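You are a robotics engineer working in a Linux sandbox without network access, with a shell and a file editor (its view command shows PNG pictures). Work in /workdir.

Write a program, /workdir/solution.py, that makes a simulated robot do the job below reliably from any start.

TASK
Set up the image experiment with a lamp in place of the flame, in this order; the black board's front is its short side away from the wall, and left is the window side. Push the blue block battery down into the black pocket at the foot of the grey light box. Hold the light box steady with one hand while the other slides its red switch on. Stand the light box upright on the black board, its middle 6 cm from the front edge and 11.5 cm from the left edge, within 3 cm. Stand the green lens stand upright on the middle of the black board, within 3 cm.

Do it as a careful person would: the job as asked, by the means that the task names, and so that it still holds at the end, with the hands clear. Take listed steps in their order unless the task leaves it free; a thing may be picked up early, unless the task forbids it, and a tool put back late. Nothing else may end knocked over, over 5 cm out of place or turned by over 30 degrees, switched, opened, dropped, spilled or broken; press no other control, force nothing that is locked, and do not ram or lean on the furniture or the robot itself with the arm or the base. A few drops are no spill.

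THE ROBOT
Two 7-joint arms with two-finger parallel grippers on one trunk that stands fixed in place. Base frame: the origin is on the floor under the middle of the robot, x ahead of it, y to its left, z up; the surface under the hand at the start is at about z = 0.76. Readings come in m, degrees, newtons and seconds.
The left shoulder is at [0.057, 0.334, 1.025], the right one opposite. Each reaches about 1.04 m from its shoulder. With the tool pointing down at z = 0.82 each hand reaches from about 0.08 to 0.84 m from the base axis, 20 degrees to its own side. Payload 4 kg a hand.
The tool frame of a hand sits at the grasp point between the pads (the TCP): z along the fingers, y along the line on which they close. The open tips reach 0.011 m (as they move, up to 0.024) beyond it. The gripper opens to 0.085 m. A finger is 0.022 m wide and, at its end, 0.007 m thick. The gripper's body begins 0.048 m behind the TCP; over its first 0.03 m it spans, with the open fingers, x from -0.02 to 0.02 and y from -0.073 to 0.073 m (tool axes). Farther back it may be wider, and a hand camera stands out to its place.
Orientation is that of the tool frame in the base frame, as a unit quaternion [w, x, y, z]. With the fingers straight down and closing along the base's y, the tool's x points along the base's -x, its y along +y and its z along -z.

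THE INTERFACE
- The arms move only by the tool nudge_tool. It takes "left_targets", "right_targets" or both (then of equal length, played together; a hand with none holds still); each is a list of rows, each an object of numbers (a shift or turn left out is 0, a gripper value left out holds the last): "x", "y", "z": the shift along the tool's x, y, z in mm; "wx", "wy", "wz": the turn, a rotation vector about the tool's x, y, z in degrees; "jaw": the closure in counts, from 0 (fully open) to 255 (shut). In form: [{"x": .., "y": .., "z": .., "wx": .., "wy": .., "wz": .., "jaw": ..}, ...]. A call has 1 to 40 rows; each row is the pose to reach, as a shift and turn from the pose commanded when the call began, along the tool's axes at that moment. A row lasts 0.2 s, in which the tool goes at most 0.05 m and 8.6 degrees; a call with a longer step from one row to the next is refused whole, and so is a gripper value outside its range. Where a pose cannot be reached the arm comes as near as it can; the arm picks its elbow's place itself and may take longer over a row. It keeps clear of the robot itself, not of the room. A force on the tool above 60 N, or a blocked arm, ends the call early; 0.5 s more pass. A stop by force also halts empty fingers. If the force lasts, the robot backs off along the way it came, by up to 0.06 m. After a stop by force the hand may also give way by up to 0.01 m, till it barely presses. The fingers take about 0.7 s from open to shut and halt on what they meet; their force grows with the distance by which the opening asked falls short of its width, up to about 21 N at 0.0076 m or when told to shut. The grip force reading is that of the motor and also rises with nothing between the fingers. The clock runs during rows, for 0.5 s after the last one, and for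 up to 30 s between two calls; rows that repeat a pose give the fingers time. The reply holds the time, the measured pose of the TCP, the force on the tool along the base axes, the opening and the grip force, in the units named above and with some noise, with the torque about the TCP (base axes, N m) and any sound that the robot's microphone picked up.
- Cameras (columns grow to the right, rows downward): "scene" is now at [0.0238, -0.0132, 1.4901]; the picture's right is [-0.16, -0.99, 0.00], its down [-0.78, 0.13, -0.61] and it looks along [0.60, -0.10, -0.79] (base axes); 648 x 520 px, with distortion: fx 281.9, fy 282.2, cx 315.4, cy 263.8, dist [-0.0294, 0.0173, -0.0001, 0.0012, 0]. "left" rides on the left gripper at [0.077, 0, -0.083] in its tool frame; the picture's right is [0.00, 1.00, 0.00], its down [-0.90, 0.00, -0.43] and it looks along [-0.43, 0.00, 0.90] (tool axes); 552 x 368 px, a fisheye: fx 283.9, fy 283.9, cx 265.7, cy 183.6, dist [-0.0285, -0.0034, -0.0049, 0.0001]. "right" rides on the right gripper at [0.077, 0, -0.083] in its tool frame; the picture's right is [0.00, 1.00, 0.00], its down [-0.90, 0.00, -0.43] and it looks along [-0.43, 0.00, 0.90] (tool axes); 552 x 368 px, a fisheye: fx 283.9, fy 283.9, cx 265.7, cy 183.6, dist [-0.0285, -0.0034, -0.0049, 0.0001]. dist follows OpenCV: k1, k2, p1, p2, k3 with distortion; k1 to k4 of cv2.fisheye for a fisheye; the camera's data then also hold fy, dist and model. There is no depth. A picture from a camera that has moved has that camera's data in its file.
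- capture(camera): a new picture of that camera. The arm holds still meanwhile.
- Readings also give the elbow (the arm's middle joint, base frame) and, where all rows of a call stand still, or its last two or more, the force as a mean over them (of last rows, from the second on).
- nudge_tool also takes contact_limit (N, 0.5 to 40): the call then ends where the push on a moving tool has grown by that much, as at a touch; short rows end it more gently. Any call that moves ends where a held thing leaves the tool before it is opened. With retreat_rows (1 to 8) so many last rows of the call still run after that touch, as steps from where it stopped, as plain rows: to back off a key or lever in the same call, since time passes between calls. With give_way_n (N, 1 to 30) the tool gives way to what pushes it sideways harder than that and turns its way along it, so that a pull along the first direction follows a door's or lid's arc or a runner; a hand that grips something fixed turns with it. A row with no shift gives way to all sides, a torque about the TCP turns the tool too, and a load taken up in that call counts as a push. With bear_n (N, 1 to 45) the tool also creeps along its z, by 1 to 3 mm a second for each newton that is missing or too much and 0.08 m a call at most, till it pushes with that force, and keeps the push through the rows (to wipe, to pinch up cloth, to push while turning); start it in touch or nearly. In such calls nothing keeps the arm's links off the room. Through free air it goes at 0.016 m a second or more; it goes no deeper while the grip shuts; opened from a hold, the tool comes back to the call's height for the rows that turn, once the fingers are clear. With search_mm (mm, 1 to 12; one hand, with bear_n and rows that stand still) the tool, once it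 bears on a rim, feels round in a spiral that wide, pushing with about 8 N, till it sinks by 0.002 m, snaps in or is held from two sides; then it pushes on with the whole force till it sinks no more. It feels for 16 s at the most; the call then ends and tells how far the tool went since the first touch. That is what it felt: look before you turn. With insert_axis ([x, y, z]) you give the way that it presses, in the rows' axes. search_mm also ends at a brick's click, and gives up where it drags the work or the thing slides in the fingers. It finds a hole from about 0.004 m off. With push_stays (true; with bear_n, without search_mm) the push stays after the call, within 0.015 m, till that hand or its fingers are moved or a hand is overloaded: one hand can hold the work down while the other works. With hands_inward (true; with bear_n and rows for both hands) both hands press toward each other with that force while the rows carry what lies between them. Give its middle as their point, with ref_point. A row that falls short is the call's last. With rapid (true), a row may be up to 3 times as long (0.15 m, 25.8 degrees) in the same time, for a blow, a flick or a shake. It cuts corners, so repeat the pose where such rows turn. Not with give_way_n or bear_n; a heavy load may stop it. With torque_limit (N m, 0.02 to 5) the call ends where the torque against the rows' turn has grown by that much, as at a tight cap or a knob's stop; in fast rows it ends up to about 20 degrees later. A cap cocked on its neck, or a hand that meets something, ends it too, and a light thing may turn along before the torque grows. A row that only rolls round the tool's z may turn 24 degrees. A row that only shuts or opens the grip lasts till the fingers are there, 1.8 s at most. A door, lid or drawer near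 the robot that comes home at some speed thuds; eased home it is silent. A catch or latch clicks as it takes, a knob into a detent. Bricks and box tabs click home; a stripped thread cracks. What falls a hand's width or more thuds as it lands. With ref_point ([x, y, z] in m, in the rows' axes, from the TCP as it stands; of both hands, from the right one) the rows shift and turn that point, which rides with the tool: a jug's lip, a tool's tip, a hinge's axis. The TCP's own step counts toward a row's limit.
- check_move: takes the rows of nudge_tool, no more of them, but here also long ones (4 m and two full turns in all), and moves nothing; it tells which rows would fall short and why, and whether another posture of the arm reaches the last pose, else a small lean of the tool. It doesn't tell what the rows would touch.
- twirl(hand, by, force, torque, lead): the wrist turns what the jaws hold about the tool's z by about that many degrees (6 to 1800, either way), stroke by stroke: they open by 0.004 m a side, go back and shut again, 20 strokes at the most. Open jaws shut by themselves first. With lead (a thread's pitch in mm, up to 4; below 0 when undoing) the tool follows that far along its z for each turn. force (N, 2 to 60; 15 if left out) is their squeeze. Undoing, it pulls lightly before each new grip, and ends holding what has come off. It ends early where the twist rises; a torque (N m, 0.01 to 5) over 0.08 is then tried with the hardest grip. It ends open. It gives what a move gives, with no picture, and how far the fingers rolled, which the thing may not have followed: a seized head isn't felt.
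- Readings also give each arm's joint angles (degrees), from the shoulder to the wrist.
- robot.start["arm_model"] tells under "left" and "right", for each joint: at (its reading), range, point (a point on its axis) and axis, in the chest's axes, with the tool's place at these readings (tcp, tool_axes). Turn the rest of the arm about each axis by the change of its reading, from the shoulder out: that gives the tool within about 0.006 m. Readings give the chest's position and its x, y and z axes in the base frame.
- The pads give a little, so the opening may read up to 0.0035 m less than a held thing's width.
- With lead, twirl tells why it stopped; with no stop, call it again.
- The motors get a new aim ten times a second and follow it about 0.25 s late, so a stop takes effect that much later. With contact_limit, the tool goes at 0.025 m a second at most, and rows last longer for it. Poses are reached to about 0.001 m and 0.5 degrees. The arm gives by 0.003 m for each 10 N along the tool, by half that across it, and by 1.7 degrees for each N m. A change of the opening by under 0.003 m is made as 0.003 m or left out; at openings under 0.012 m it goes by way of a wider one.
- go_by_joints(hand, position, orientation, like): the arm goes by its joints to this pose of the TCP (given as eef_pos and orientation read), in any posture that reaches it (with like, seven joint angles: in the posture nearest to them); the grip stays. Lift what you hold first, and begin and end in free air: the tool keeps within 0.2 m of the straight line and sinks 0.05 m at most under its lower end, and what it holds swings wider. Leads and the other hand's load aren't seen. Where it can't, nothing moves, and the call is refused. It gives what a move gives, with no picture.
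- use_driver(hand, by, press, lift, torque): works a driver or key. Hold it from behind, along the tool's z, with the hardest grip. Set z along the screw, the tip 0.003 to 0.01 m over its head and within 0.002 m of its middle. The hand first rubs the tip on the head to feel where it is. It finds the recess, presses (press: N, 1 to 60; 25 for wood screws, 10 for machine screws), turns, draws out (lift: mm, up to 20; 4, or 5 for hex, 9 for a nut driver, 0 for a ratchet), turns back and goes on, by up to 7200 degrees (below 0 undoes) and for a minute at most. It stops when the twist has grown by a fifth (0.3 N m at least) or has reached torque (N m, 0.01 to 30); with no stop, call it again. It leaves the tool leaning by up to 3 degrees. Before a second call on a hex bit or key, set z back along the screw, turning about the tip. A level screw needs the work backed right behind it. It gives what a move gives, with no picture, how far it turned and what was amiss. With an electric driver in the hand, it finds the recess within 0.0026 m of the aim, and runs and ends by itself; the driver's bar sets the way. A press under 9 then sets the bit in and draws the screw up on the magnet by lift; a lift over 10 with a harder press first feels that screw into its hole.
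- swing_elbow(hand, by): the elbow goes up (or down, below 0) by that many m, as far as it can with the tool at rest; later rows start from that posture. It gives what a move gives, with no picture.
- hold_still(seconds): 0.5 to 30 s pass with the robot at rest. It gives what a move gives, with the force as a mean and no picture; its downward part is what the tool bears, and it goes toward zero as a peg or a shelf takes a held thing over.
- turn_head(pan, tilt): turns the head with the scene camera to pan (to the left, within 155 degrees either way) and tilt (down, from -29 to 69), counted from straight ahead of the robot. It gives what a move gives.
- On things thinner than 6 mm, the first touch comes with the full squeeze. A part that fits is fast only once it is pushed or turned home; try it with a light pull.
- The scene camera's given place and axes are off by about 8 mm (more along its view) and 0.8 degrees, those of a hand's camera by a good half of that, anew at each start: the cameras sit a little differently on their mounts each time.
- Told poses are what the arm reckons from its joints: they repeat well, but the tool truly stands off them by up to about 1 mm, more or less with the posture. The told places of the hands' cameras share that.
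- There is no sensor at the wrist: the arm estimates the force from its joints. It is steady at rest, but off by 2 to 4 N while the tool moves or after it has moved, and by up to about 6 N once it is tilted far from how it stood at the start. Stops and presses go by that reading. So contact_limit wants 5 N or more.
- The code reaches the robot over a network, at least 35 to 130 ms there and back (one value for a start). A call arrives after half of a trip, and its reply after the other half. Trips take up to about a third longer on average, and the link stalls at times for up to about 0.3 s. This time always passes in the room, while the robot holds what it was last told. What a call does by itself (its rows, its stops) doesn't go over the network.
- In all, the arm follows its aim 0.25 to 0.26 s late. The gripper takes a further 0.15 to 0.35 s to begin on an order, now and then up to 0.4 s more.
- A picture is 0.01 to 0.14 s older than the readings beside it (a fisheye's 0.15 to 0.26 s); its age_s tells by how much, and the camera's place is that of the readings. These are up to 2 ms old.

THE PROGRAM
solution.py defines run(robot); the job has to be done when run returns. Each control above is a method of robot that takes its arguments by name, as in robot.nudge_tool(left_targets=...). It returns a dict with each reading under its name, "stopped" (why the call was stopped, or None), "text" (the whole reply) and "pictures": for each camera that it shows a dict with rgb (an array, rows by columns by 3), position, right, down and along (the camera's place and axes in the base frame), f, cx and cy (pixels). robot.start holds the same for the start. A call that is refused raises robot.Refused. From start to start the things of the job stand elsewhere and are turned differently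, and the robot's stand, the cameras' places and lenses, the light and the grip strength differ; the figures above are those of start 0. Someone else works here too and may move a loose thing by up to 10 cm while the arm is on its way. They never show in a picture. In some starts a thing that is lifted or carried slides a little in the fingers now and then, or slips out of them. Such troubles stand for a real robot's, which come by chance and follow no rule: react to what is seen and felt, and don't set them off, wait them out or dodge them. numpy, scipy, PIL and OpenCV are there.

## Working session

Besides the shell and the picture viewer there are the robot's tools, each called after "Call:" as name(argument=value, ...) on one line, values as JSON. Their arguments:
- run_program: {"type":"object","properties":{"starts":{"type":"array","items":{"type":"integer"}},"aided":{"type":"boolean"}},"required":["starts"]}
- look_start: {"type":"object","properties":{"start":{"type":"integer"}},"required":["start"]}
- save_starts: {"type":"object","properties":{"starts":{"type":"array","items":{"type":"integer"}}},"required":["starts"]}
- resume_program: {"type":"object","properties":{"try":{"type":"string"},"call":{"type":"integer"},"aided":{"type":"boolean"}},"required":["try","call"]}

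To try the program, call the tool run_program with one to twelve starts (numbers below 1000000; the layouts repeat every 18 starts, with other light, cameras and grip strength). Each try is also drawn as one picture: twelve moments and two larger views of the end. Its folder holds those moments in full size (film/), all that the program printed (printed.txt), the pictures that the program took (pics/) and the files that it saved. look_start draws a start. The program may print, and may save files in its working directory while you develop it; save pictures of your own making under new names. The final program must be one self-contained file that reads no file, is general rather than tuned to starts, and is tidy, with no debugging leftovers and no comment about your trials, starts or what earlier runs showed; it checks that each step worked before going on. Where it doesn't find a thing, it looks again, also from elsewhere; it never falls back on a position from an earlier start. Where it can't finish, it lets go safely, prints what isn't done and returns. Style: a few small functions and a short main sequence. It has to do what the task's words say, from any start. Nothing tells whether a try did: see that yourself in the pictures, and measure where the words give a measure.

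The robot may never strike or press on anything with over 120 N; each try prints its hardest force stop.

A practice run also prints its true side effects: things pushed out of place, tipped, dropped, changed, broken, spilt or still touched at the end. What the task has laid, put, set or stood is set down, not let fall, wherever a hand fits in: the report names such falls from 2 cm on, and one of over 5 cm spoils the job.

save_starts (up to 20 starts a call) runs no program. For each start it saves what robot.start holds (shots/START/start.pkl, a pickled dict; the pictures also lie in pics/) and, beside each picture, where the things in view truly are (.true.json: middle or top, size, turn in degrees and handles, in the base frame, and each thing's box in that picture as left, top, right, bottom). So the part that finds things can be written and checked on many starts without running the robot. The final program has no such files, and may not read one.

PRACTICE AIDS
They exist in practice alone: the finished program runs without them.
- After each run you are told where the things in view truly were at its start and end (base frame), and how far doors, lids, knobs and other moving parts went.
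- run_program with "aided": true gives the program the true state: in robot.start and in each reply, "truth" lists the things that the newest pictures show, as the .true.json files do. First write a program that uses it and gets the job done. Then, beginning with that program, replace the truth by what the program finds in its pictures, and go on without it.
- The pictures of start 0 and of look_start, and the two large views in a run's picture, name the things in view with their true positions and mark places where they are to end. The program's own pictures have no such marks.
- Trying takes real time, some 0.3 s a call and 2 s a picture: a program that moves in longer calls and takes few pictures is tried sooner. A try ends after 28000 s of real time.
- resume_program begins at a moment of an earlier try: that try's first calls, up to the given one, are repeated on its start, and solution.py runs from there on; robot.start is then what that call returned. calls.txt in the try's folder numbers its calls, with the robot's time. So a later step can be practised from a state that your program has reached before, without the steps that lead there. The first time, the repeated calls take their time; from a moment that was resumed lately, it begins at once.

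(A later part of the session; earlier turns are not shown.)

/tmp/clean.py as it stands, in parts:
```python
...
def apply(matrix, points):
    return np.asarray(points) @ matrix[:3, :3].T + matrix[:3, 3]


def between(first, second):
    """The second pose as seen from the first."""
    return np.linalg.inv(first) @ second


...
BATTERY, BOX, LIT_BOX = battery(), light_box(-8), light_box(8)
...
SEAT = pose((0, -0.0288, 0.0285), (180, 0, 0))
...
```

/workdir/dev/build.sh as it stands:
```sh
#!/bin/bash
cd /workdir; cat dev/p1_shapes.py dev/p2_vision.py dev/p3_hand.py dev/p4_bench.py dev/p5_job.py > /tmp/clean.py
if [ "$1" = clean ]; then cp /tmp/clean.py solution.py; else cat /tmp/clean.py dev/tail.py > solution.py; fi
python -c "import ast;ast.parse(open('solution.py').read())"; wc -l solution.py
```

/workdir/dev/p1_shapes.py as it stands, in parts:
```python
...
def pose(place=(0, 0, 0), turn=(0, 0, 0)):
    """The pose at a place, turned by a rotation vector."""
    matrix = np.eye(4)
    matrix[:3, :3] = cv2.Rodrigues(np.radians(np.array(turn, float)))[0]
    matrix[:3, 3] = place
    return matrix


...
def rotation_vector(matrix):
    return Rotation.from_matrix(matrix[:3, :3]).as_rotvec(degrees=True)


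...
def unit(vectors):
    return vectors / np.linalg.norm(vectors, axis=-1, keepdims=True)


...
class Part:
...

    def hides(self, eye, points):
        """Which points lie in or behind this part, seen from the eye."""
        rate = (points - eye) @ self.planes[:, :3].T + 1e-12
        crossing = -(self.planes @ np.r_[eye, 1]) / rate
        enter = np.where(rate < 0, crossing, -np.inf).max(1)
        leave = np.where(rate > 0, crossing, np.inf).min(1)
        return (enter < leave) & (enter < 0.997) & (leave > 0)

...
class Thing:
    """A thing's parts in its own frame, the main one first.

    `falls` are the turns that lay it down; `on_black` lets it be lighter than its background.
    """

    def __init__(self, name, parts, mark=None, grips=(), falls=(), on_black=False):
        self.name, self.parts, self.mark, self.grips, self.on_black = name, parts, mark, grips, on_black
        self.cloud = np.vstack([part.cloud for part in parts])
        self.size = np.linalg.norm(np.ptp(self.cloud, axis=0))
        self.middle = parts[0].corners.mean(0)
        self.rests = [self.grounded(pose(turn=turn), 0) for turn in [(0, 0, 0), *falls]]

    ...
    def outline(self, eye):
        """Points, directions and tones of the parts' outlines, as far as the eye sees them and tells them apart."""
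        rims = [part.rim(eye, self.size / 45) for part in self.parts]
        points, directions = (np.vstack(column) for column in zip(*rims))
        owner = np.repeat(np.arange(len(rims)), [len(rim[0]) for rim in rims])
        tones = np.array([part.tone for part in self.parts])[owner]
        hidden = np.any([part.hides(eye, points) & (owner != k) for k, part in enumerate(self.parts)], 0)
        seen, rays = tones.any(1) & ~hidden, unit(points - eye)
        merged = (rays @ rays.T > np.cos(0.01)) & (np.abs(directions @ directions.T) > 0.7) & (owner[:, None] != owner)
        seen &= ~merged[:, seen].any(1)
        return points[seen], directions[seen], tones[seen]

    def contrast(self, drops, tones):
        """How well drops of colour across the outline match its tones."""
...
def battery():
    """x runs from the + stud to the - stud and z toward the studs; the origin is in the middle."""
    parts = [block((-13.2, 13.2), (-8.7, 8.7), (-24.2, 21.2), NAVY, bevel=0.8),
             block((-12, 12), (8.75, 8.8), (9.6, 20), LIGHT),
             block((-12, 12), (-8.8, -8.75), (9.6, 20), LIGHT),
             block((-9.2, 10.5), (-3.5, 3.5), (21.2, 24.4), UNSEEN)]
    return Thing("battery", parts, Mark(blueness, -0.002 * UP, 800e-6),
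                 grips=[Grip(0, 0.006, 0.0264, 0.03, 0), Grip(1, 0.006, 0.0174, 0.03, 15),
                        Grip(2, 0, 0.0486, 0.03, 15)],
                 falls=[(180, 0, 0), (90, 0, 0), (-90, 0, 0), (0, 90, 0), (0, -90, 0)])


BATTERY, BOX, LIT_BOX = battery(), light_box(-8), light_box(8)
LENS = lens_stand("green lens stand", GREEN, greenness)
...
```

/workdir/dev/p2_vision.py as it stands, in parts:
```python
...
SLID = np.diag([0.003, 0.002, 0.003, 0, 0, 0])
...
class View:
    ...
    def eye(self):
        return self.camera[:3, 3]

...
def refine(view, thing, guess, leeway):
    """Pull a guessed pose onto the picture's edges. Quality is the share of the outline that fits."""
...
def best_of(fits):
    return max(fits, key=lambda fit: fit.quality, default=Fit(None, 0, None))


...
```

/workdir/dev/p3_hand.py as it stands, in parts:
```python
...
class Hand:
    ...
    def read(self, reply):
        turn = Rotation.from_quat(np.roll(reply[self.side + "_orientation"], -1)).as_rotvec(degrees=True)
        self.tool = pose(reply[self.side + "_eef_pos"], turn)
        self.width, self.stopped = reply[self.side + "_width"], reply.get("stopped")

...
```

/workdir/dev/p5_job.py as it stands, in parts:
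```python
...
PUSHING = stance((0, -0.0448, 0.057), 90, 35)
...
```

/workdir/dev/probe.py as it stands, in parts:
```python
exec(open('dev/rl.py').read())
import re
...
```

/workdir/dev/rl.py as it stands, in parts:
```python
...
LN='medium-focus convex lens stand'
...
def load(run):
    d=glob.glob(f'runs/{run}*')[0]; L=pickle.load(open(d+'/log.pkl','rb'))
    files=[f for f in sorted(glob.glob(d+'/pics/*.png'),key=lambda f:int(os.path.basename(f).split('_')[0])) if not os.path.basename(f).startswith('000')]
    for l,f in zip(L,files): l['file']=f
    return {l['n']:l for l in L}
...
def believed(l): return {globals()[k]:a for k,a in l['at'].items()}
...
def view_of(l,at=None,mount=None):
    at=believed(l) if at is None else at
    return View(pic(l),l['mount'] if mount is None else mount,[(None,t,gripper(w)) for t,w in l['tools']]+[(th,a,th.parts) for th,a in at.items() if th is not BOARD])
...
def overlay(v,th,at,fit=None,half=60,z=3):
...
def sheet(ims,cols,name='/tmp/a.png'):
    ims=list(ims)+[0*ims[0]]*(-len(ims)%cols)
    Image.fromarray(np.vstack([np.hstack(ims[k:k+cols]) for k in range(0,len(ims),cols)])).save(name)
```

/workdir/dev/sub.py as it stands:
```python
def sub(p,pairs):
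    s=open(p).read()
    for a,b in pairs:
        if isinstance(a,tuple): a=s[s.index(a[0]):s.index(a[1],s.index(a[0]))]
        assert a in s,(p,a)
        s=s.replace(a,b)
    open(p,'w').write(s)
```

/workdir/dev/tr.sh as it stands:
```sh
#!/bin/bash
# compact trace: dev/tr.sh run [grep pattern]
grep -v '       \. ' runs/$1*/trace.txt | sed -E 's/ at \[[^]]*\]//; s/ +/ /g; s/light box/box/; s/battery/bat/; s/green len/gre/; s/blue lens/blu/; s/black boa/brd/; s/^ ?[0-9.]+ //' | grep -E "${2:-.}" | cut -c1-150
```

```bash
cd /workdir; dev/tr.sh 014_start8 'hold' | sed -n '11,22p'; cat > /tmp/t.py <<'E'
exec(open('dev/rl.py').read())
ims=[]
for run,ns in (('014_start8',(50,51,52,54)),('014_start11',(72,134,151)),('014_start7',(49,))):
    L=load(run)
    for n in ns:
        l=L[n]; tool=l['tools'][1][0]; B=believed(l); v=view_of(l)
        nominal=tool@np.linalg.inv(between(SEAT,PUSHING))
        lw=np.kron(np.eye(2),tool[:3,:3])
        f=refine(v,BATTERY,nominal,lw@SLID)
        im=overlay(v,BATTERY,f.pose,f,half=75,z=2); cv2.putText(im,'%d %s'%(n,((f.pose-nominal)[:3,3]*1000).round()),(80,20),0,0.5,(255,0,0),1)
        ims.append(im)
sheet(ims,4)
E
python /tmp/t.py
```

```text
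#204 hold [-2 0 40] pic 50 q0.83 bat yaw -90 tilt 90 ERR [-4 -1 -8] y0 t0
#207 hold [-2 0 40] pic 51 q0.82 bat yaw -90 tilt 162 ERR [ 7 0 -6] y0 t0
#210 hold [-2 0 40] pic 52 q0.71 bat yaw -90 tilt 180 ERR [ 9 0 -4] y-0 t-0
#216 hold [-2 0 40] pic 54 q0.76 bat yaw -90 tilt 180 ERR [ 8 0 -4] y0 t-0
#296 hold [0 0 2] pic 60 q0.98 bat yaw -90 tilt 180 ERR [0 0 0] y0 t1
#299 hold [0 0 2] pic 61 q0.89 bat yaw -89 tilt 180 ERR [0 0 0] y1 t1
#302 hold [0 0 2] pic 62 q0.96 bat yaw -90 tilt 180 ERR [ 0 -1 0] y0 t1
#326 hold [-2 0 41] pic 67 q0.79 bat yaw -90 tilt 180 ERR [ 7 0 -3] y-0 t-0
#329 hold [-2 0 41] pic 68 q0.79 bat yaw -90 tilt 180 ERR [ 7 0 -4] y-0 t-0
#332 hold [-2 0 41] pic 69 q0.84 bat yaw -90 tilt 180 ERR [ 7 0 -4] y-0 t-0
#338 hold [-2 0 41] pic 71 q0.79 bat yaw -91 tilt 180 ERR [ 7 0 -4] y0 t-0
#420 hold [0 0 2] pic 78 q0.98 bat yaw -91 tilt 180 ERR [1 0 0] y-0 t1
```

View /tmp/a.png

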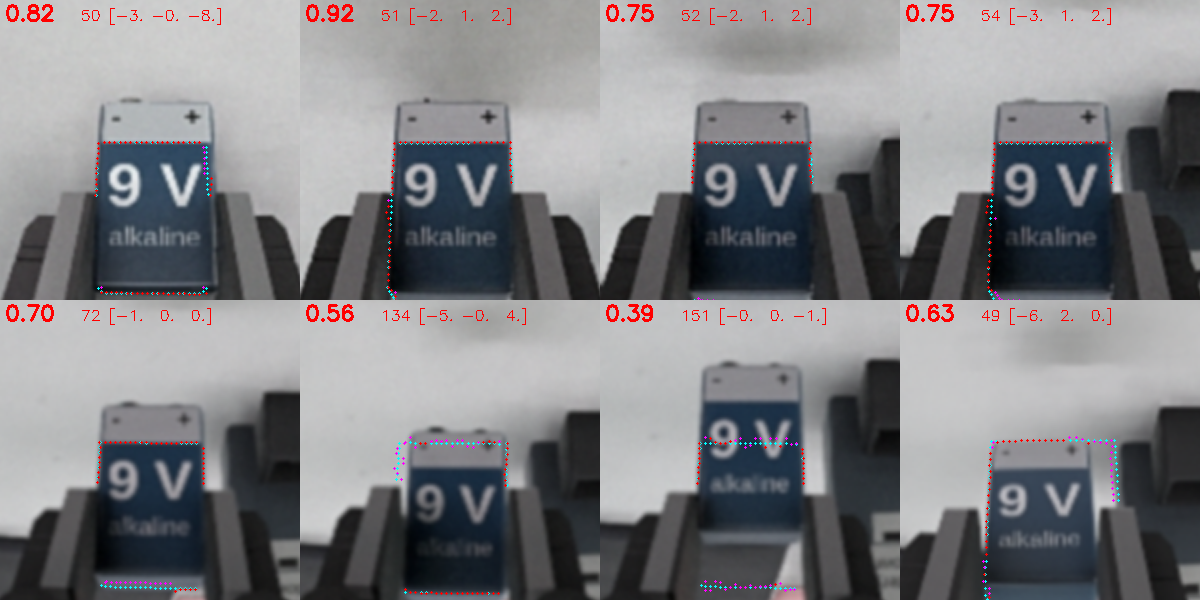

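```bash
cd /workdir; cat > dev/slips.py <<'E'
exec(open('dev/rl.py').read())
TN={"battery": "block battery", "light box": "light box", "green lens stand": LN}
CEN={"battery": (0, 0, 0), "light box": (0, -0.0135, 0.058), "green lens stand": (0, 0, 0.06)}
cnt={}
for d in sorted(glob.glob('runs/01[2-9]*')):
    run=os.path.basename(d); L=load(run); prev=None; lines=open(d+'/trace.txt').read()
    for n,l in L.items():
        if not l['hold'] or (' hold ' not in ''.join(x for x in lines.split('\n') if 'pic %d '%n in x)):
            if not l['hold']: prev=None
            continue
        name,grasp=l['hold']; tool,w=l['tools'][l['side']=='right']
        t=[t for t in l['truth'] if t['name']==TN[name]]
        if not t: continue
        t=t[0]; p=apply(np.linalg.inv(tool),t['centre']); g=-tool[2,:3]
        if prev is None:
            prev=(apply(np.linalg.inv(grasp),CEN[name]),g,grasp); cnt[name]=cnt.get(name,0)+1; first='first'
        else: first=''
        dp=(p-prev[0])*1000
        nom=np.degrees(np.arccos(np.clip((tool@np.linalg.inv(prev[2]))[2,2],-1,1)))
        ang=lambda v:np.degrees(np.arctan2(v[0],v[2]))
        if np.linalg.norm(dp)>3.5: print(run[1:],n,name[:5],first,'%.0f mm dir %.0f grav %.0f..%.0f'%(np.linalg.norm(dp),ang(dp),ang(prev[1]),ang(g)),'tilt',t['tilt'],'nom %.0f'%nom,'w%.0f'%(w*1000))
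        prev=(p,g,prev[2])
print(cnt)
E
python dev/slips.py
```

```text
12_start0 20 batte  13 mm dir -4 grav 0..-0 tilt 0 nom 0 w26
12_start0 32 light  13 mm dir 13 grav -0..-0 tilt 0 nom 1 w60
12_start0 87 green  12 mm dir -22 grav -30..-30 tilt 2 nom 0 w58
12_start0 90 green  13 mm dir -46 grav -30..-30 tilt 0 nom 0 w58
12_start1 28 batte first 17 mm dir 152 grav 0..0 tilt 4 nom 176 w26
12_start1 84 light  13 mm dir -8 grav -10..-10 tilt 0 nom 0 w61
13_start4 31 batte  13 mm dir 1 grav -0..0 tilt 0 nom 0 w26
13_start4 37 batte  11 mm dir -34 grav -55..17 tilt 71 nom 72 w26
13_start4 62 batte  12 mm dir 7 grav 5..5 tilt 90 nom 90 w26
13_start4 117 green  14 mm dir -99 grav -35..-34 tilt 9 nom 1 w57
13_start4 123 green first 10 mm dir -16 grav -35..-35 tilt 2 nom 0 w58
13_start5 90 green  12 mm dir -42 grav -45..-45 tilt 4 nom 0 w58
14_start11 130 batte first 13 mm dir -67 grav -55..-55 tilt 90 nom 90 w26
14_start11 141 batte  13 mm dir 8 grav 5..5 tilt 180 nom 180 w26
14_start11 147 batte first 13 mm dir 37 grav 35..35 tilt 174 nom 180 w26
14_start11 177 batte  13 mm dir 18 grav 5..5 tilt 166 nom 180 w26
14_start11 184 batte  11 mm dir 21 grav -55..17 tilt 19 nom 18 w26
14_start11 189 batte first 12 mm dir -60 grav -55..-55 tilt 1 nom 0 w26
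14_start7 25 batte first 8 mm dir 16 grav 0..0 tilt 3 nom 0 w26
14_start7 26 batte  14 mm dir 4 grav 0..-0 tilt 2 nom 0 w26
14_start7 41 light  5 mm dir -14 grav 0..-0 tilt 1 nom 1 w60
14_start7 46 batte  19 mm dir -42 grav -55..17 tilt 178 nom 162 w26
14_start7 86 light  5 mm dir 18 grav -0..0 tilt 3 nom 0 w60
14_start8 31 batte  13 mm dir 6 grav 0..-0 tilt 0 nom 0 w26
14_start8 102 batte first 12 mm dir 35 grav 35..35 tilt 176 nom 180 w26
{'battery': 83, 'light box': 24, 'green lens stand': 13}
```

```bash
cd /workdir; python - <<'E'
exec(open('dev/sub.py').read())
sub('dev/p1_shapes.py',[
('''    def hides(self, eye, points):''','''    def faces(self, eye, points):
        """Which points lie on a face that the eye sees well, not at a grazing angle."""
        on_face = points @ self.planes[:, :3].T + self.planes[:, 3] > -0.0012
        return (on_face & (unit(eye - points) @ self.planes[:, :3].T > 0.25)).any(1)

    def hides(self, eye, points):'''),
('''    `falls` are the turns that lay it down; `on_black` lets it be lighter than its background.
''','''    `falls` are the turns that lay it down; `on_black` lets it be lighter than its background;
    a `glossy` thing mirrors its background at grazing angles.
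'''),
('''falls=(), on_black=False):
        self.name, self.parts, self.mark, self.grips, self.on_black = name, parts, mark, grips, on_black
''','''falls=(), on_black=False, glossy=False):
        self.name, self.parts, self.mark, self.grips = name, parts, mark, grips
        self.on_black, self.glossy = on_black, glossy
'''),
('''        seen &= ~merged[:, seen].any(1)
''','''        seen &= ~merged[:, seen].any(1)
        if self.glossy:
            seen &= self.parts[0].faces(eye, points)
'''),
("(0, 90, 0), (0, -90, 0)])\n\n\nBATTERY","(0, 90, 0), (0, -90, 0)], glossy=True)\n\n\nBATTERY"),
])
E
dev/build.sh
cat > dev/holds.py <<'E'
exec(open('dev/rl.py').read())
from multiprocessing import Pool
cv2.setNumThreads(1)
TN={"battery": "block battery", "light box": "light box", "green lens stand": LN}
CEN={"battery": (0, 0, 0), "light box": (0, -0.0135, 0.058), "green lens stand": (0, 0, 0.06)}
SEQ=[]
for d in sorted(glob.glob('runs/01[2-9]*')+glob.glob('runs/02*')):
    if not os.path.exists(d+'/log.pkl'): continue
    run=os.path.basename(d); L=load(run); cur=None
    holds={int(x.split('pic ')[1].split()[0]) for x in open(d+'/trace.txt') if ' hold ' in x}
    for n,l in L.items():
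        if not l['hold']: cur=None; continue
        if n not in holds or not l['truth']: continue
        if cur is None: cur=[]; SEQ.append((run,cur))
        cur.append(l)
def thing_of(l):
    name=l['hold'][0]
    return BATTERY if name=='battery' else LENS if name.startswith('green') else LIT_BOX if 'LIT_BOX' in l['at'] else BOX
def turns(a,b):
    r=rotation_vector(between(a,b)); k=int(np.linalg.norm(r)//20)+1
    return [a@pose(turn=r*i/k) for i in range(k+1)]
def play(seq):
    run,ls=seq; th=thing_of(ls[0]); grasp=ls[0]['hold'][1]; last=None; out=[]
    for l in ls:
        tool,w=l['tools'][l['side']=='right']; v=view_of(l)
        new,info=estimate(v,th,tool,grasp,turns(last,tool) if last is not None else [tool]); last=tool
        t=[t for t in l['truth'] if t['name']==TN[th.name]]
        if t:
            e=lambda g:1000*np.linalg.norm(apply(tool@np.linalg.inv(g),CEN[th.name])-t[0]['centre'])
            tilt=np.degrees(np.arccos(np.clip((tool@np.linalg.inv(new))[2,2],-1,1)))-t[0]['tilt']
            out.append((run[1:],l['n'],th.name[:3],e(grasp),e(new),tilt,new is not grasp,info))
        grasp=new
    return out
def report():
    with Pool(2) as P: R=[r for o in P.map(play,[s for s in SEQ if s[0]!='012_start1' or s[1][0]['n']!=28],1) for r in o]
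    print(len(R),'checks; adopted',sum(r[6] for r in R))
    for r in R:
        if r[4]>4 or r[6] or abs(r[5])>6: print('%s %d %s before %.0f after %.0f tilt %.0f %s'%r[:7],r[7])
    return R
E
cat > /tmp/t.py <<'E'
exec(open('dev/holds.py').read())
def estimate(view,thing,tool,grasp,passed):
    at=tool@np.linalg.inv(grasp)
    across=np.zeros((6,6)); across[:3,:2]=0.001*view.camera[:3,:2]
    def judge(guess,cost):
        fit=refine(view,thing,guess,across)
        return fit._replace(quality=fit.quality-cost-(np.linalg.norm((fit.pose-guess)[:3,3])/0.006)**2)
    kept=judge(at,0)
    downs={tuple(-t[2,:3].round(1)) for t in passed}
    slid=best_of(judge(tool@pose(s*unit(np.array(d)))@np.linalg.inv(grasp),0) for d in downs for s in np.arange(0.006,0.029,0.003))
    fit=slid if slid.quality>kept.quality+0.12 else kept
    info='kept %.2f slid %.2f'%(kept.quality,slid.quality)
    if fit.quality<0.5:
        swung=best_of(judge(tool@pose(s*unit(np.array(d)),(0,w,0))@np.linalg.inv(grasp),0) for d in downs for s in np.arange(0,0.029,0.004) for w in (-16,-8,8,16))
        info+=' swung %.2f'%swung.quality
        fit=swung if swung.quality>fit.quality+0.12 else fit
    return (between(fit.pose,tool) if fit is not kept and fit.quality>0.4 else grasp),info
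R=report()
for k in ('bat','lig','gre'):
    ok=np.array([[float(x) for x in r[7].split()[1:4:2]] for r in R if r[2]==k and r[3]<3])
    print(k,len(ok),'kept',np.percentile(ok[:,0],[0,2,10,50]).round(2),'slid-kept',np.percentile(ok[:,1]-ok[:,0],[50,90,98,100]).round(2))
E
time python /tmp/t.py
```

```text
1178 solution.py
466 checks; adopted 23
12_start0 20 bat before 12 after 2 tilt 0 True kept 0.15 slid 0.85
12_start0 26 bat before 3 after 3 tilt 8 False kept 0.66 slid 0.35
12_start0 32 lig before 14 after 14 tilt 1 False kept -0.20 slid 0.31 swung 0.38
12_start0 87 gre before 12 after 3 tilt -2 True kept 0.29 slid 0.57
12_start0 90 gre before 16 after 2 tilt 0 True kept 0.39 slid 0.56
12_start1 52 bat before 2 after 5 tilt -0 True kept 0.80 slid 0.92
12_start1 53 bat before 5 after 5 tilt -0 False kept 0.92 slid 0.30
12_start1 84 lig before 13 after 1 tilt 0 True kept 0.09 slid 0.71
13_start2 33 bat before 4 after 3 tilt -0 True kept 0.65 slid 0.96
13_start4 31 bat before 13 after 3 tilt 0 True kept 0.21 slid 0.88
13_start4 37 bat before 11 after 1 tilt 1 True kept 0.53 slid 0.95
13_start4 62 bat before 12 after 1 tilt -0 True kept 0.20 slid 0.90
13_start4 117 gre before 14 after 14 tilt -8 False kept 0.08 slid 0.09 swung 0.31
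13_start4 118 gre before 14 after 14 tilt -9 False kept 0.08 slid 0.09 swung 0.31
13_start4 123 gre before 10 after 10 tilt -2 False kept 0.53 slid 0.48
13_start4 124 gre before 10 after 10 tilt 2 False kept 0.52 slid 0.52
13_start5 81 lig before 4 after 4 tilt -4 False kept 0.26 slid 0.24 swung 0.39
13_start5 90 gre before 12 after 16 tilt -4 True kept 0.16 slid 0.49 swung 0.23
13_start5 91 gre before 15 after 15 tilt -7 False kept 0.48 slid 0.44 swung 0.28
13_start5 92 gre before 15 after 15 tilt -7 False kept 0.50 slid 0.42 swung 0.30
13_start5 93 gre before 16 after 16 tilt -7 False kept 0.45 slid 0.43 swung 0.31
13_start5 94 gre before 15 after 15 tilt -7 False kept 0.47 slid 0.41 swung 0.30
13_start5 95 gre before 15 after 15 tilt -7 False kept 0.48 slid 0.38 swung 0.26
14_start11 130 bat before 13 after 7 tilt -0 True kept 0.24 slid 0.88
14_start11 131 bat before 6 after 6 tilt 1 False kept 0.88 slid 0.54
14_start11 132 bat before 6 after 6 tilt -0 False kept 0.91 slid 0.48
14_start11 134 bat before 6 after 6 tilt 1 False kept 0.90 slid 0.46
14_start11 141 bat before 13 after 1 tilt -0 True kept 0.18 slid 0.91
14_start11 147 bat before 13 after 1 tilt 6 True kept 0.57 slid 0.92
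14_start11 177 bat before 13 after 4 tilt 6 True kept 0.37 slid 0.50 swung 0.95
14_start11 178 bat before 5 after 5 tilt 6 False kept 0.98 slid 0.22
14_start11 184 bat before 12 after 1 tilt -1 True kept 0.50 slid 0.80
14_start11 189 bat before 12 after 3 tilt -1 True kept 0.12 slid 0.95
14_start7 25 bat before 8 after 3 tilt -3 True kept 0.18 slid 0.76
14_start7 26 bat before 13 after 4 tilt -2 True kept 0.25 slid 0.79
14_start7 41 lig before 5 after 2 tilt -0 True kept 0.36 slid 0.65
14_start7 46 bat before 20 after 2 tilt -16 True kept 0.38 slid 0.84
14_start7 47 bat before 2 after 2 tilt 17 False kept 0.91 slid 0.87
14_start7 49 bat before 3 after 3 tilt 17 False kept 0.90 slid 0.78
14_start7 86 lig before 5 after 5 tilt -3 False kept 0.32 slid 0.38 swung 0.33
14_start7 87 lig before 4 after 4 tilt -3 False kept 0.30 slid 0.35 swung 0.34
14_start8 31 bat before 13 after 1 tilt 0 True kept 0.12 slid 0.64
14_start8 102 bat before 12 after 1 tilt 4 True kept 0.60 slid 0.92
14_start9 30 bat before 2 after 15 tilt 0 True kept 0.82 slid 0.97
14_start9 31 bat before 15 after 15 tilt 0 False kept 0.94 slid 0.93
14_start9 32 bat before 15 after 15 tilt 0 False kept 0.87 slid 0.87
14_start9 33 bat before 15 after 15 tilt 0 False kept 0.90 slid 0.92
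bat 242 kept [0.61 0.7  0.75 0.89] slid-kept [-0.36 -0.1   0.01  0.15]
lig 103 kept [0.36 0.42 0.57 0.73] slid-kept [-0.32 -0.23 -0.14 -0.08]
gre 65 kept [0.33 0.35 0.63 0.79] slid-kept [-0.31 -0.12  0.02  0.08]
real	0m58.077s
user	1m53.729s
sys	0m0.588s
```

```bash
cd /workdir; ls; ls dev; wc -l dev/p*.py; cat dev/build.sh
```

```text
__pycache__
dev
pics
runs
shots
solution.py
start0
tab.py
aided1.py
bench.py
benchall.py
build.sh
crop.py
fitbox.py
fitfing.py
fitrest.py
holds.py
inhand.py
lib0.py
lib1.py
margin.py
mkexp.py
mounts.pkl
overlay.py
p1_shapes.py
p2_vision.py
p3_hand.py
p4_bench.py
p5_job.py
probe.py
regress.py
rl.py
sheet.py
slips.py
sub.py
tail.py
tfind.py
tplan.py
tr.sh
tv.py
vis0.py
  251 dev/p1_shapes.py
  215 dev/p2_vision.py
  116 dev/p3_hand.py
  311 dev/p4_bench.py
  224 dev/p5_job.py
   13 dev/probe.py
 1130 total
#!/bin/bash
cd /workdir; cat dev/p1_shapes.py dev/p2_vision.py dev/p3_hand.py dev/p4_bench.py dev/p5_job.py > /tmp/clean.py
if [ "$1" = clean ]; then cp /tmp/clean.py solution.py; else cat /tmp/clean.py dev/tail.py > solution.py; fi
python -c "import ast;ast.parse(open('solution.py').read())"; wc -l solution.py
```

```bash
cd /workdir; cat dev/p1_shapes.py dev/p2_vision.py
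```

```text
"""Set up the image experiment: battery in, lamp on, light box and lens stand on the board.

Things are found by fitting their outlines to the hand cameras' pictures. Every step is a
loop of looking and acting, so a thing that was moved or has slipped is simply found again.
The light box's label asks for the battery studs down, so the battery is turned over first.

Poses are 4x4 matrices in the base frame, in m; angles are in degrees; shapes are given in mm.
"""
import heapq
import itertools
import math
from collections import namedtuple

import cv2
import numpy as np
from scipy.spatial import ConvexHull
from scipy.spatial.transform import Rotation

TABLE = 0.76
UP = np.array([0.0, 0.0, 1.0])


class Trouble(Exception):
    """Something didn't go as planned, so the step has to be taken up afresh."""


# ---------------------------------------------------------------- geometry

def pose(place=(0, 0, 0), turn=(0, 0, 0)):
    """The pose at a place, turned by a rotation vector."""
    matrix = np.eye(4)
    matrix[:3, :3] = cv2.Rodrigues(np.radians(np.array(turn, float)))[0]
    matrix[:3, 3] = place
    return matrix


def apply(matrix, points):
    return np.asarray(points) @ matrix[:3, :3].T + matrix[:3, 3]


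def between(first, second):
    """The second pose as seen from the first."""
    return np.linalg.inv(first) @ second


def raised(matrix, height):
    return pose(UP * height) @ matrix


def altered(matrix, change):
    """A pose shifted by change[:3] and turned about its origin by change[3:], in base axes."""
    result = pose(turn=change[3:]) @ matrix
    result[:3, 3] = matrix[:3, 3] + change[:3]
    return result


def rotation_vector(matrix):
    return Rotation.from_matrix(matrix[:3, :3]).as_rotvec(degrees=True)


def close(first, second, distance, angle):
    step = between(first, second)
    return np.linalg.norm(step[:3, 3]) < distance and np.linalg.norm(rotation_vector(step)) < angle


def azimuth(direction):
    return np.degrees(np.arctan2(direction[1], direction[0]))


def wrap(angle):
    return (angle + 180) % 360 - 180


def unit(vectors):
    return vectors / np.linalg.norm(vectors, axis=-1, keepdims=True)


# ---------------------------------------------------------------- shapes

# A tone is the mix of red, green and blue that drops across an outline, from inside to outside.
DARK, LIGHT, UNSEEN = np.full(3, -1 / 3), np.full(3, 1 / 3), np.zeros(3)
RED, GREEN, BLUE = np.array([[1, -0.5, -0.5], [-1, 0.7, -0.4], [-1, -0.3, 0.7]])
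WOOD, NAVY = np.array([[0.8, -0.2, -1], [-0.9, -0.2, 0.3]])


class Part:
    """A convex piece of a thing or of the hand."""

    def __init__(self, corners, tone=DARK):
        self.corners, self.tone = np.array(corners) / 1000, tone
        self.planes = np.unique(ConvexHull(self.corners).equations.round(7), axis=0)
        mixes = np.random.default_rng(0).dirichlet(np.full(len(corners), 1 / len(corners)), 60)
        self.cloud = np.vstack([self.corners, mixes @ self.corners])

    def distance(self, points):
        """How far at least each point is from this part; negative inside."""
        return (points @ self.planes[:, :3].T + self.planes[:, 3]).max(-1)

    def faces(self, eye, points):
        """Which points lie on a face that the eye sees well, not at a grazing angle."""
        on_face = points @ self.planes[:, :3].T + self.planes[:, 3] > -0.0012
        return (on_face & (unit(eye - points) @ self.planes[:, :3].T > 0.25)).any(1)

    def hides(self, eye, points):
        """Which points lie in or behind this part, seen from the eye."""
        rate = (points - eye) @ self.planes[:, :3].T + 1e-12
        crossing = -(self.planes @ np.r_[eye, 1]) / rate
        enter = np.where(rate < 0, crossing, -np.inf).max(1)
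        leave = np.where(rate > 0, crossing, np.inf).min(1)
        return (enter < leave) & (enter < 0.997) & (leave > 0)

    def rim(self, eye, spacing):
        """Evenly spaced points on the part's outline and its direction at each; none if it is seen edge-on."""
        rays = self.corners - eye
        along = unit(rays.mean(0))
        across = unit(np.cross(along, (0.3, 0.5, 0.81)))
        flat = np.float32(1000 * rays @ np.c_[across, np.cross(along, across)] / np.abs(rays @ along)[:, None])
        hull = cv2.convexHull(flat, returnPoints=False)[:, 0]
        edge_on = cv2.contourArea(flat[hull]) < 3.5 * cv2.arcLength(flat[hull], True)
        loop = self.corners[hull]
        sides = np.roll(loop, -1, 0) - loop
        marks = np.r_[0, np.cumsum(np.linalg.norm(np.cross(sides, along), axis=1))]
        at = np.arange(spacing / 2, 0 if edge_on else marks[-1], spacing)
        k = np.searchsorted(marks, at) - 1
        return loop[k] + sides[k] * ((at - marks[k]) / np.diff(marks)[k])[:, None], unit(sides[k])


def block(xs, ys, zs, tone=DARK, bevel=0.0):
    corners = np.array(list(itertools.product(xs, ys, zs)), float)
    inward = bevel * np.sign(corners.mean(0) - corners)
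    return Part(np.unique(np.vstack([corners + inward * (1 - e) for e in np.eye(3)]), axis=0), tone)


def disc(radius, ys, height, tone):
    angles = np.linspace(0, 2 * np.pi, 24, endpoint=False)
    return Part([(radius * np.cos(a), y, height + radius * np.sin(a)) for a in angles for y in ys], tone)


# The coloured patch that a thing is spotted by: its colour's measure, its place and its area.
Mark = namedtuple("Mark", "tint place area")
# A way to hold a thing: the axis that the jaws close along, the height on its z axis, the width
# there, how far the TCP may stay short of that point, and a cost.
Grip = namedtuple("Grip", "axis height width short cost")


class Thing:
    """A thing's parts in its own frame, the main one first.

    `falls` are the turns that lay it down; `on_black` lets it be lighter than its background;
    a `glossy` thing mirrors its background at grazing angles.
    """

    def __init__(self, name, parts, mark=None, grips=(), falls=(), on_black=False, glossy=False):
        self.name, self.parts, self.mark, self.grips = name, parts, mark, grips
        self.on_black, self.glossy = on_black, glossy
        self.cloud = np.vstack([part.cloud for part in parts])
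        self.size = np.linalg.norm(np.ptp(self.cloud, axis=0))
        self.middle = parts[0].corners.mean(0)
        self.rests = [self.grounded(pose(turn=turn), 0) for turn in [(0, 0, 0), *falls]]

    def grounded(self, at, floor):
        """The pose raised or lowered so that the thing touches a level floor."""
        return raised(at, floor - apply(at, self.cloud)[:, 2].min())

    def outline(self, eye):
        """Points, directions and tones of the parts' outlines, as far as the eye sees them and tells them apart."""
        rims = [part.rim(eye, self.size / 45) for part in self.parts]
        points, directions = (np.vstack(column) for column in zip(*rims))
        owner = np.repeat(np.arange(len(rims)), [len(rim[0]) for rim in rims])
        tones = np.array([part.tone for part in self.parts])[owner]
        hidden = np.any([part.hides(eye, points) & (owner != k) for k, part in enumerate(self.parts)], 0)
        seen, rays = tones.any(1) & ~hidden, unit(points - eye)
        merged = (rays @ rays.T > np.cos(0.01)) & (np.abs(directions @ directions.T) > 0.7) & (owner[:, None] != owner)
        seen &= ~merged[:, seen].any(1)
        if self.glossy:
            seen &= self.parts[0].faces(eye, points)
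        return points[seen], directions[seen], tones[seen]

    def contrast(self, drops, tones):
        """How well drops of colour across the outline match its tones."""
        return (drops * tones).sum(-1) + 2 * self.on_black * np.maximum(drops.mean(-1), 0)


def redness(r, g, b):
    return (r - np.maximum(g, b)) / (r + g + 0.1)


def greenness(r, g, b):
    return 2 * (g - np.maximum(r, b)) / (r + g + 0.1)


def blueness(r, g, b):
    return np.minimum(1.3 * (b - r), 4 * (b - g)) / (r + b + 0.1)


def light_box(switch_x):
    """x runs from OFF to ON, y from the pocket to the arrow; the origin is under the body."""
    parts = [block((-30, 30), (-15, 15), (0, 116), bevel=1.9),
             block((-17.6, 17.6), (-41.6, -15), (0, 28.5), bevel=0.6),
             block((switch_x - 7, switch_x + 7), (-2.8, 9), (116, 128), RED, bevel=1.2),
             block((-25.3, 25.3), (-15.2, -15.1), (66.7, 103.4), LIGHT),
             block((-22.3, 22.3), (15.1, 15.6), (68.2, 112.7))]
    return Thing("light box", parts, Mark(redness, np.array([switch_x, 3, 123]) / 1000, 220e-6),
                 grips=[Grip(0, 0.094, 0.06, 0.024, 0), Grip(1, 0.094, 0.03, 0.024, 4)],
                 falls=[(-90, 0, 0), (107, 0, 0), (0, 90, 0), (0, -90, 0)], on_black=switch_x > 0)


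def lens_stand(name, tone, tint):
    """The ring stands in the x-z plane; the origin is under the foot."""
    parts = [disc(29, (-4, 4), 91, tone),
             block((-5, 5), (-4, 4), (14, 62), tone),
             block((-33, 33), (-22, 22), (0, 14), WOOD, bevel=0.6)]
    return Thing(name, parts, Mark(tint, 0.084 * UP, 900e-6),
                 grips=[Grip(0, 0.085, 0.058, 0, 0), Grip(0, 0.007, 0.066, 0.03, 300),
                        Grip(1, 0.007, 0.044, 0.03, 300)],
                 falls=[(101, 0, 0), (0, 92.5, 0)], on_black=True)


def battery():
    """x runs from the + stud to the - stud and z toward the studs; the origin is in the middle."""
    parts = [block((-13.2, 13.2), (-8.7, 8.7), (-24.2, 21.2), NAVY, bevel=0.8),
             block((-12, 12), (8.75, 8.8), (9.6, 20), LIGHT),
             block((-12, 12), (-8.8, -8.75), (9.6, 20), LIGHT),
             block((-9.2, 10.5), (-3.5, 3.5), (21.2, 24.4), UNSEEN)]
    return Thing("battery", parts, Mark(blueness, -0.002 * UP, 800e-6),
                 grips=[Grip(0, 0.006, 0.0264, 0.03, 0), Grip(1, 0.006, 0.0174, 0.03, 15),
                        Grip(2, 0, 0.0486, 0.03, 15)],
                 falls=[(180, 0, 0), (90, 0, 0), (-90, 0, 0), (0, 90, 0), (0, -90, 0)], glossy=True)


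BATTERY, BOX, LIT_BOX = battery(), light_box(-8), light_box(8)
LENS = lens_stand("green lens stand", GREEN, greenness)
OTHER_LENS = lens_stand("blue lens stand", BLUE, blueness)
# The board's x runs from its front toward the wall; the origin is under its middle.
BOARD = Thing("black board", [block((-216, 216), (-110, 110), (0, 15))])
BOARD_CORNER = BOARD.cloud.max(0)
# The battery in the light box's frame: studs down on the pocket's floor, + under the + sign.
SEAT = pose((0, -0.0288, 0.0285), (180, 0, 0))


def gripper(width):
    """The fingers, their links and the palm in the tool frame, at that opening."""
    inner = 500 * width - 1
    fingers = [block((-11.5, 11.5), (s * inner, s * (inner + 11)), (-25, 24 - 0.006 * inner ** 2))
               for s in (-1, 1)]
    links = [Part([(x, s * y, z) for x in (-20, 20)
                   for y, z in ((inner + 3, -22), (inner + 25, -15), (10, -55), (66, -55))]) for s in (-1, 1)]
    return fingers + links + [block((-22, 22), (-45, 45), (-80, -46))]


CAMERA_AND_WRIST = [block((30, 100), (-50, 50), (-125, -72)), block((-44, 44), (-44, 44), (-350, -58), bevel=22)]


# ---------------------------------------------------------------- seeing

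Fit = namedtuple("Fit", "pose quality edges")
Edges = namedtuple("Edges", "points pixels normals weights share")
# How far a fit may shift and turn a pose; SLID and SWUNG are in the tool's axes.
RESTING = np.diag([0.02, 0.02, 0, 0, 0, 15])
LEANING = np.diag([0.02, 0.02, 0.004, 8, 8, 15])
SLID = np.diag([0.003, 0.002, 0.003, 0, 0, 0])
SWUNG = np.diag([0.005, 0.003, 0.005, 1.5, 8, 1.5])


class View:
    """One picture of a hand's fisheye camera, with the table's white scaled to 1.

    `mount` corrects the camera's told pose; `blockers` are (thing, pose, parts) that hide things.
    """

    def __init__(self, picture, mount, blockers):
        axes = np.c_[picture["right"], picture["down"], picture["along"]]
        self.told = pose(picture["position"], rotation_vector(axes))
        self.camera, self.blockers = self.told @ mount, blockers
        self.focal = np.array([picture["f"], picture["fy"]])
        self.centre = np.array([picture["cx"], picture["cy"]])
        self.bend = np.r_[np.array(picture["dist"])[::-1], 1]
        image = cv2.GaussianBlur(np.float32(picture["rgb"]), (0, 0), 0.7)
        level = image.min(2)
        self.image = image / np.median(image[level >= np.percentile(level, 65)], axis=0)

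    @property
    def eye(self):
        return self.camera[:3, 3]

    def project(self, points, camera=None):
        local = apply(np.linalg.inv(self.camera if camera is None else camera), points)
        off = np.linalg.norm(local[..., :2], axis=-1, keepdims=True) + 1e-12
        angle = np.arctan2(off, local[..., 2:])
        return self.centre + self.focal * local[..., :2] / off * angle * np.polyval(self.bend, angle ** 2)

    def on_level(self, pixel, height):
        """Where a pixel's ray meets the level plane at that height."""
        off = (pixel - self.centre) / self.focal
        angle = radius = np.linalg.norm(off) + 1e-12
        for _ in range(5):
            angle = radius / np.polyval(self.bend, angle ** 2)
        ray = self.camera[:3, :3] @ np.r_[off / radius * np.sin(angle), np.cos(angle)]
        return self.eye + ray * (height - self.eye[2]) / min(ray[2], -1e-3)

    def scale(self, point):
        """Pixels per metre at that point."""
        return self.focal[0] / np.linalg.norm(point - self.eye)

    def colours(self, pixels):
        grid = np.float32(pixels).reshape(-1, pixels.shape[-2], 2)
        found = cv2.remap(self.image, grid, None, cv2.INTER_LINEAR, borderMode=cv2.BORDER_REPLICATE)
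        return found.reshape(*pixels.shape[:-1], 3)

    def shows(self, thing, points):
        """Which of a thing's points are in the picture and not behind something else."""
        pixels = self.project(points)
        seen = ((pixels > 3) & (pixels < np.array(self.image.shape[1::-1]) - 4)).all(1)
        seen &= np.linalg.norm(pixels - self.centre, axis=1) < 0.93 * self.focal[0]
        for other, at, parts in self.blockers:
            if other is not thing:
                eye, local = (apply(np.linalg.inv(at), p) for p in (self.eye, points))
                seen &= ~np.any([part.hides(eye, local) for part in parts], 0)
        return seen

    def outline(self, thing, at):
        """The outline in view: points, pixels, outward normals, tones, and its share of the whole."""
        points, directions, tones = thing.outline(apply(np.linalg.inv(at), self.eye))
        keep = self.shows(thing, apply(at, points))
        pixels, ahead = (self.project(apply(at, points[keep] + d)) for d in (0, 1e-4 * directions[keep]))
        share = keep.mean() if keep.sum() > max(12, 0.3 * len(keep)) else 0
        return points[keep], pixels, unit(ahead - pixels)[:, ::-1] * (1, -1), tones[keep], share


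def solve(residuals, x, tolerance):
    """Robust least squares, from x on, for parameters that are expected within 1 of zero."""
    for _ in range(3):
        r = residuals(x)
        slope = np.array([(residuals(x + e) - r) / 1e-3 for e in 1e-3 * np.eye(len(x))])
        weighted = slope / (tolerance ** 2 + r ** 2)
        x = x - np.linalg.solve(weighted @ slope.T + np.eye(len(x)), weighted @ r + x)
    return x


def find_edges(view, thing, at, reach):
    """The picture's edges within reach (pixels) of the thing's outline; None if too little shows."""
    points, pixels, normals, tones, share = view.outline(thing, at)
    if not share:
        return None
    steps = np.arange(-reach - 1.5, reach + 1.51, 0.5)
    profile = view.colours(pixels[:, None] + normals[:, None] * steps[:, None])
    drop = thing.contrast(profile[:, :-4] - profile[:, 4:], tones[:, None])
    before, here, after, steps = drop[:, :-2], drop[:, 1:-1], drop[:, 2:], steps[3:-3]
    peaks = here * ((here >= before) & (here >= after))
    best = np.arange(len(points)), np.argmax(np.tanh(peaks / 0.2) * np.exp(-(steps / reach) ** 2), 1)
    bulge = np.maximum(2 * here - before - after, 1e-6)[best]
    offsets = steps[best[1]] + np.clip(0.25 * (after - before)[best] / bulge, -0.5, 0.5)
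    pixels = pixels + normals * offsets[:, None]
    too_pale = (tones[:, 0] < 0) * np.clip((view.colours(pixels - 2 * normals)[:, 0] - 0.6) / 0.15, 0, 1)
    return Edges(points, pixels, normals, (1 - too_pale) * np.clip((peaks[best] - 0.02) / 0.035, 0, 1), share)


def misses(view, edges, at, camera=None):
    """How far (pixels) the outline at that pose lies from the edges that were found."""
    return ((view.project(apply(at, edges.points), camera) - edges.pixels) * edges.normals).sum(1)


def refine(view, thing, guess, leeway):
    """Pull a guessed pose onto the picture's edges. Quality is the share of the outline that fits."""
    x, scale = np.zeros(6), view.scale(apply(guess, thing.middle))
    for reach in np.geomspace(max(5, 0.05 * thing.size * scale), 2, 4).round():
        edges = find_edges(view, thing, altered(guess, leeway @ x), reach)
        if edges is None:
            return Fit(guess, 0, None)
        x = solve(lambda y: edges.weights * misses(view, edges, altered(guess, leeway @ y)), x, reach / 4)
    at, tolerance = altered(guess, leeway @ x), max(0.7, 0.0006 * scale)
    return Fit(at, np.mean(edges.weights * np.exp(-0.5 * (misses(view, edges, at) / tolerance) ** 2)), edges)


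def best_shift(view, thing, at):
    """The outline's contrast at its best small shift across the view, and the pose so shifted."""
    _, pixels, normals, tones, share = view.outline(thing, at)
    if not share:
        return 0, at
    middle = apply(at, thing.middle)
    step = max(1.2, view.scale(middle) * thing.size / 40)
    count = max(4, round(0.015 * view.scale(middle) / step))
    shifts = step * np.mgrid[-count:count + 1, -count:count + 1].reshape(2, -1).T
    inside, outside = (view.colours(pixels + shifts[:, None] + s * step * normals) for s in (-1, 1))
    scores = np.sqrt(share) * np.clip(thing.contrast(inside - outside, tones) / 0.2, -0.5, 1).mean(1)
    moved = view.on_level(view.project(middle) + shifts[scores.argmax()], middle[2])
    return scores.max(), pose(moved - middle) @ at


def best_of(fits):
    return max(fits, key=lambda fit: fit.quality, default=Fit(None, 0, None))


def best_fit(view, thing, guesses, leeway):
    """The best fit among the most promising guesses; one that is largely hidden counts for less."""
    ranked = sorted((best_shift(view, thing, at) for at in guesses), key=lambda pair: -pair[0])
    fits = [refine(view, thing, at, leeway) for score, at in ranked[:5] if score > 0.15]
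    return best_of(fit._replace(quality=fit.quality * min(1, 0.2 + fit.edges.share)) for fit in fits if fit.edges)


def patches(view, thing):
    """Pixels at the middle of patches that have the colour and about the size of a thing's mark."""
    tint, found = thing.mark.tint(*view.image.transpose(2, 0, 1)), []
    for level in (0.3, 0.2, 0.11):
        mask = cv2.morphologyEx(np.uint8(tint > level), cv2.MORPH_CLOSE, np.ones((3, 3)))
        _, _, stats, middles = cv2.connectedComponentsWithStats(mask)
        for area, pixel in zip(stats[1:, 4], middles[1:]):
            place, nearest = (view.on_level(pixel, TABLE + 0.02 + z) for z in (0, thing.mark.place[2]))
            scale = view.scale(place)
            if (area > 5 and thing.size * scale > 30 and 0.2 < area / scale ** 2 / thing.mark.area < 5
                    and 0.1 < place[0] < 1.1 and abs(place[1]) < 0.6 and view.shows(thing, nearest[None])[0]
                    and all(np.linalg.norm(pixel - other) > 0.007 * scale for other in found)):
                found.append(pixel)
    return found


def guesses_at(view, thing, pixel, rest, floor):
    """Poses all round, in one way of resting on the floor, that put the thing's mark on that pixel."""
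    for yaw in range(0, 360, 12):
        at = pose(turn=(0, 0, yaw)) @ rest
        mark = apply(at, thing.mark.place)
        height = floor(view.on_level(pixel, TABLE + mark[2])) + mark[2]
        yield pose(view.on_level(pixel, height) - mark) @ at


def board_guesses():
    for x, y, yaw in itertools.product(np.arange(0.6, 1, 0.07), np.arange(-0.28, 0.3, 0.07), range(-24, 25, 8)):
        yield pose((x, y, TABLE), (0, 0, yaw))


def surface(view, thing, at, points):
    """The colours at points (mm) of a thing's surface, or None if they aren't all in view."""
    points = apply(at, np.array(points) / 1000)
    return view.colours(view.project(points)) if view.shows(thing, points).all() else None


def plus_lead(view, at):
    """How much more the battery's + end looks like a + than its - end does; 0 if it can't be read."""
    eye = apply(np.linalg.inv(at), view.eye)
    grid = itertools.product((-8.2, 8.2), np.linspace(-2.4, 2.4, 13), np.linspace(14.6, 19, 12))
    colours = surface(view, BATTERY, at, [(x + dx, np.copysign(8.8, eye[1]), z) for x, dx, z in grid])
    if colours is None or abs(unit(eye)[1]) / np.linalg.norm(eye) < 2.8:
        return 0
    signs = colours.mean(1).reshape(2, 13, 12)
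    rows = signs / np.percentile(signs, 85, axis=1, keepdims=True)
    stroke = (1 - rows.mean(2)).max(1)
    return stroke[0] - stroke[1] if np.ptp(stroke) > 0.05 else 0


def best_mount(views, edges, thing, guess):
    """The camera's mounting error that makes several views of a resting thing agree, and the thing's pose."""
    leeway, x = np.array([0.005, 0.005, 0.008, 0.5, 0.5, 0.5]), np.zeros(12)

    def unpack(y):
        return pose(*np.split(leeway * y[:6], 2)), altered(guess, RESTING @ y[6:])

    def residuals(y):
        mount, at = unpack(y)
        return np.concatenate([e.weights * misses(v, e, at, v.told @ mount) for v, e in zip(views, edges)])

    for tolerance in (6, 3, 1.5, 0.7, 0.5):
        x = solve(residuals, x, tolerance)
        for view in views:
            view.camera = view.told @ unpack(x)[0]
        edges = [find_edges(view, thing, unpack(x)[1], 2 + tolerance // 2) or e for view, e in zip(views, edges)]
    return unpack(x)
```

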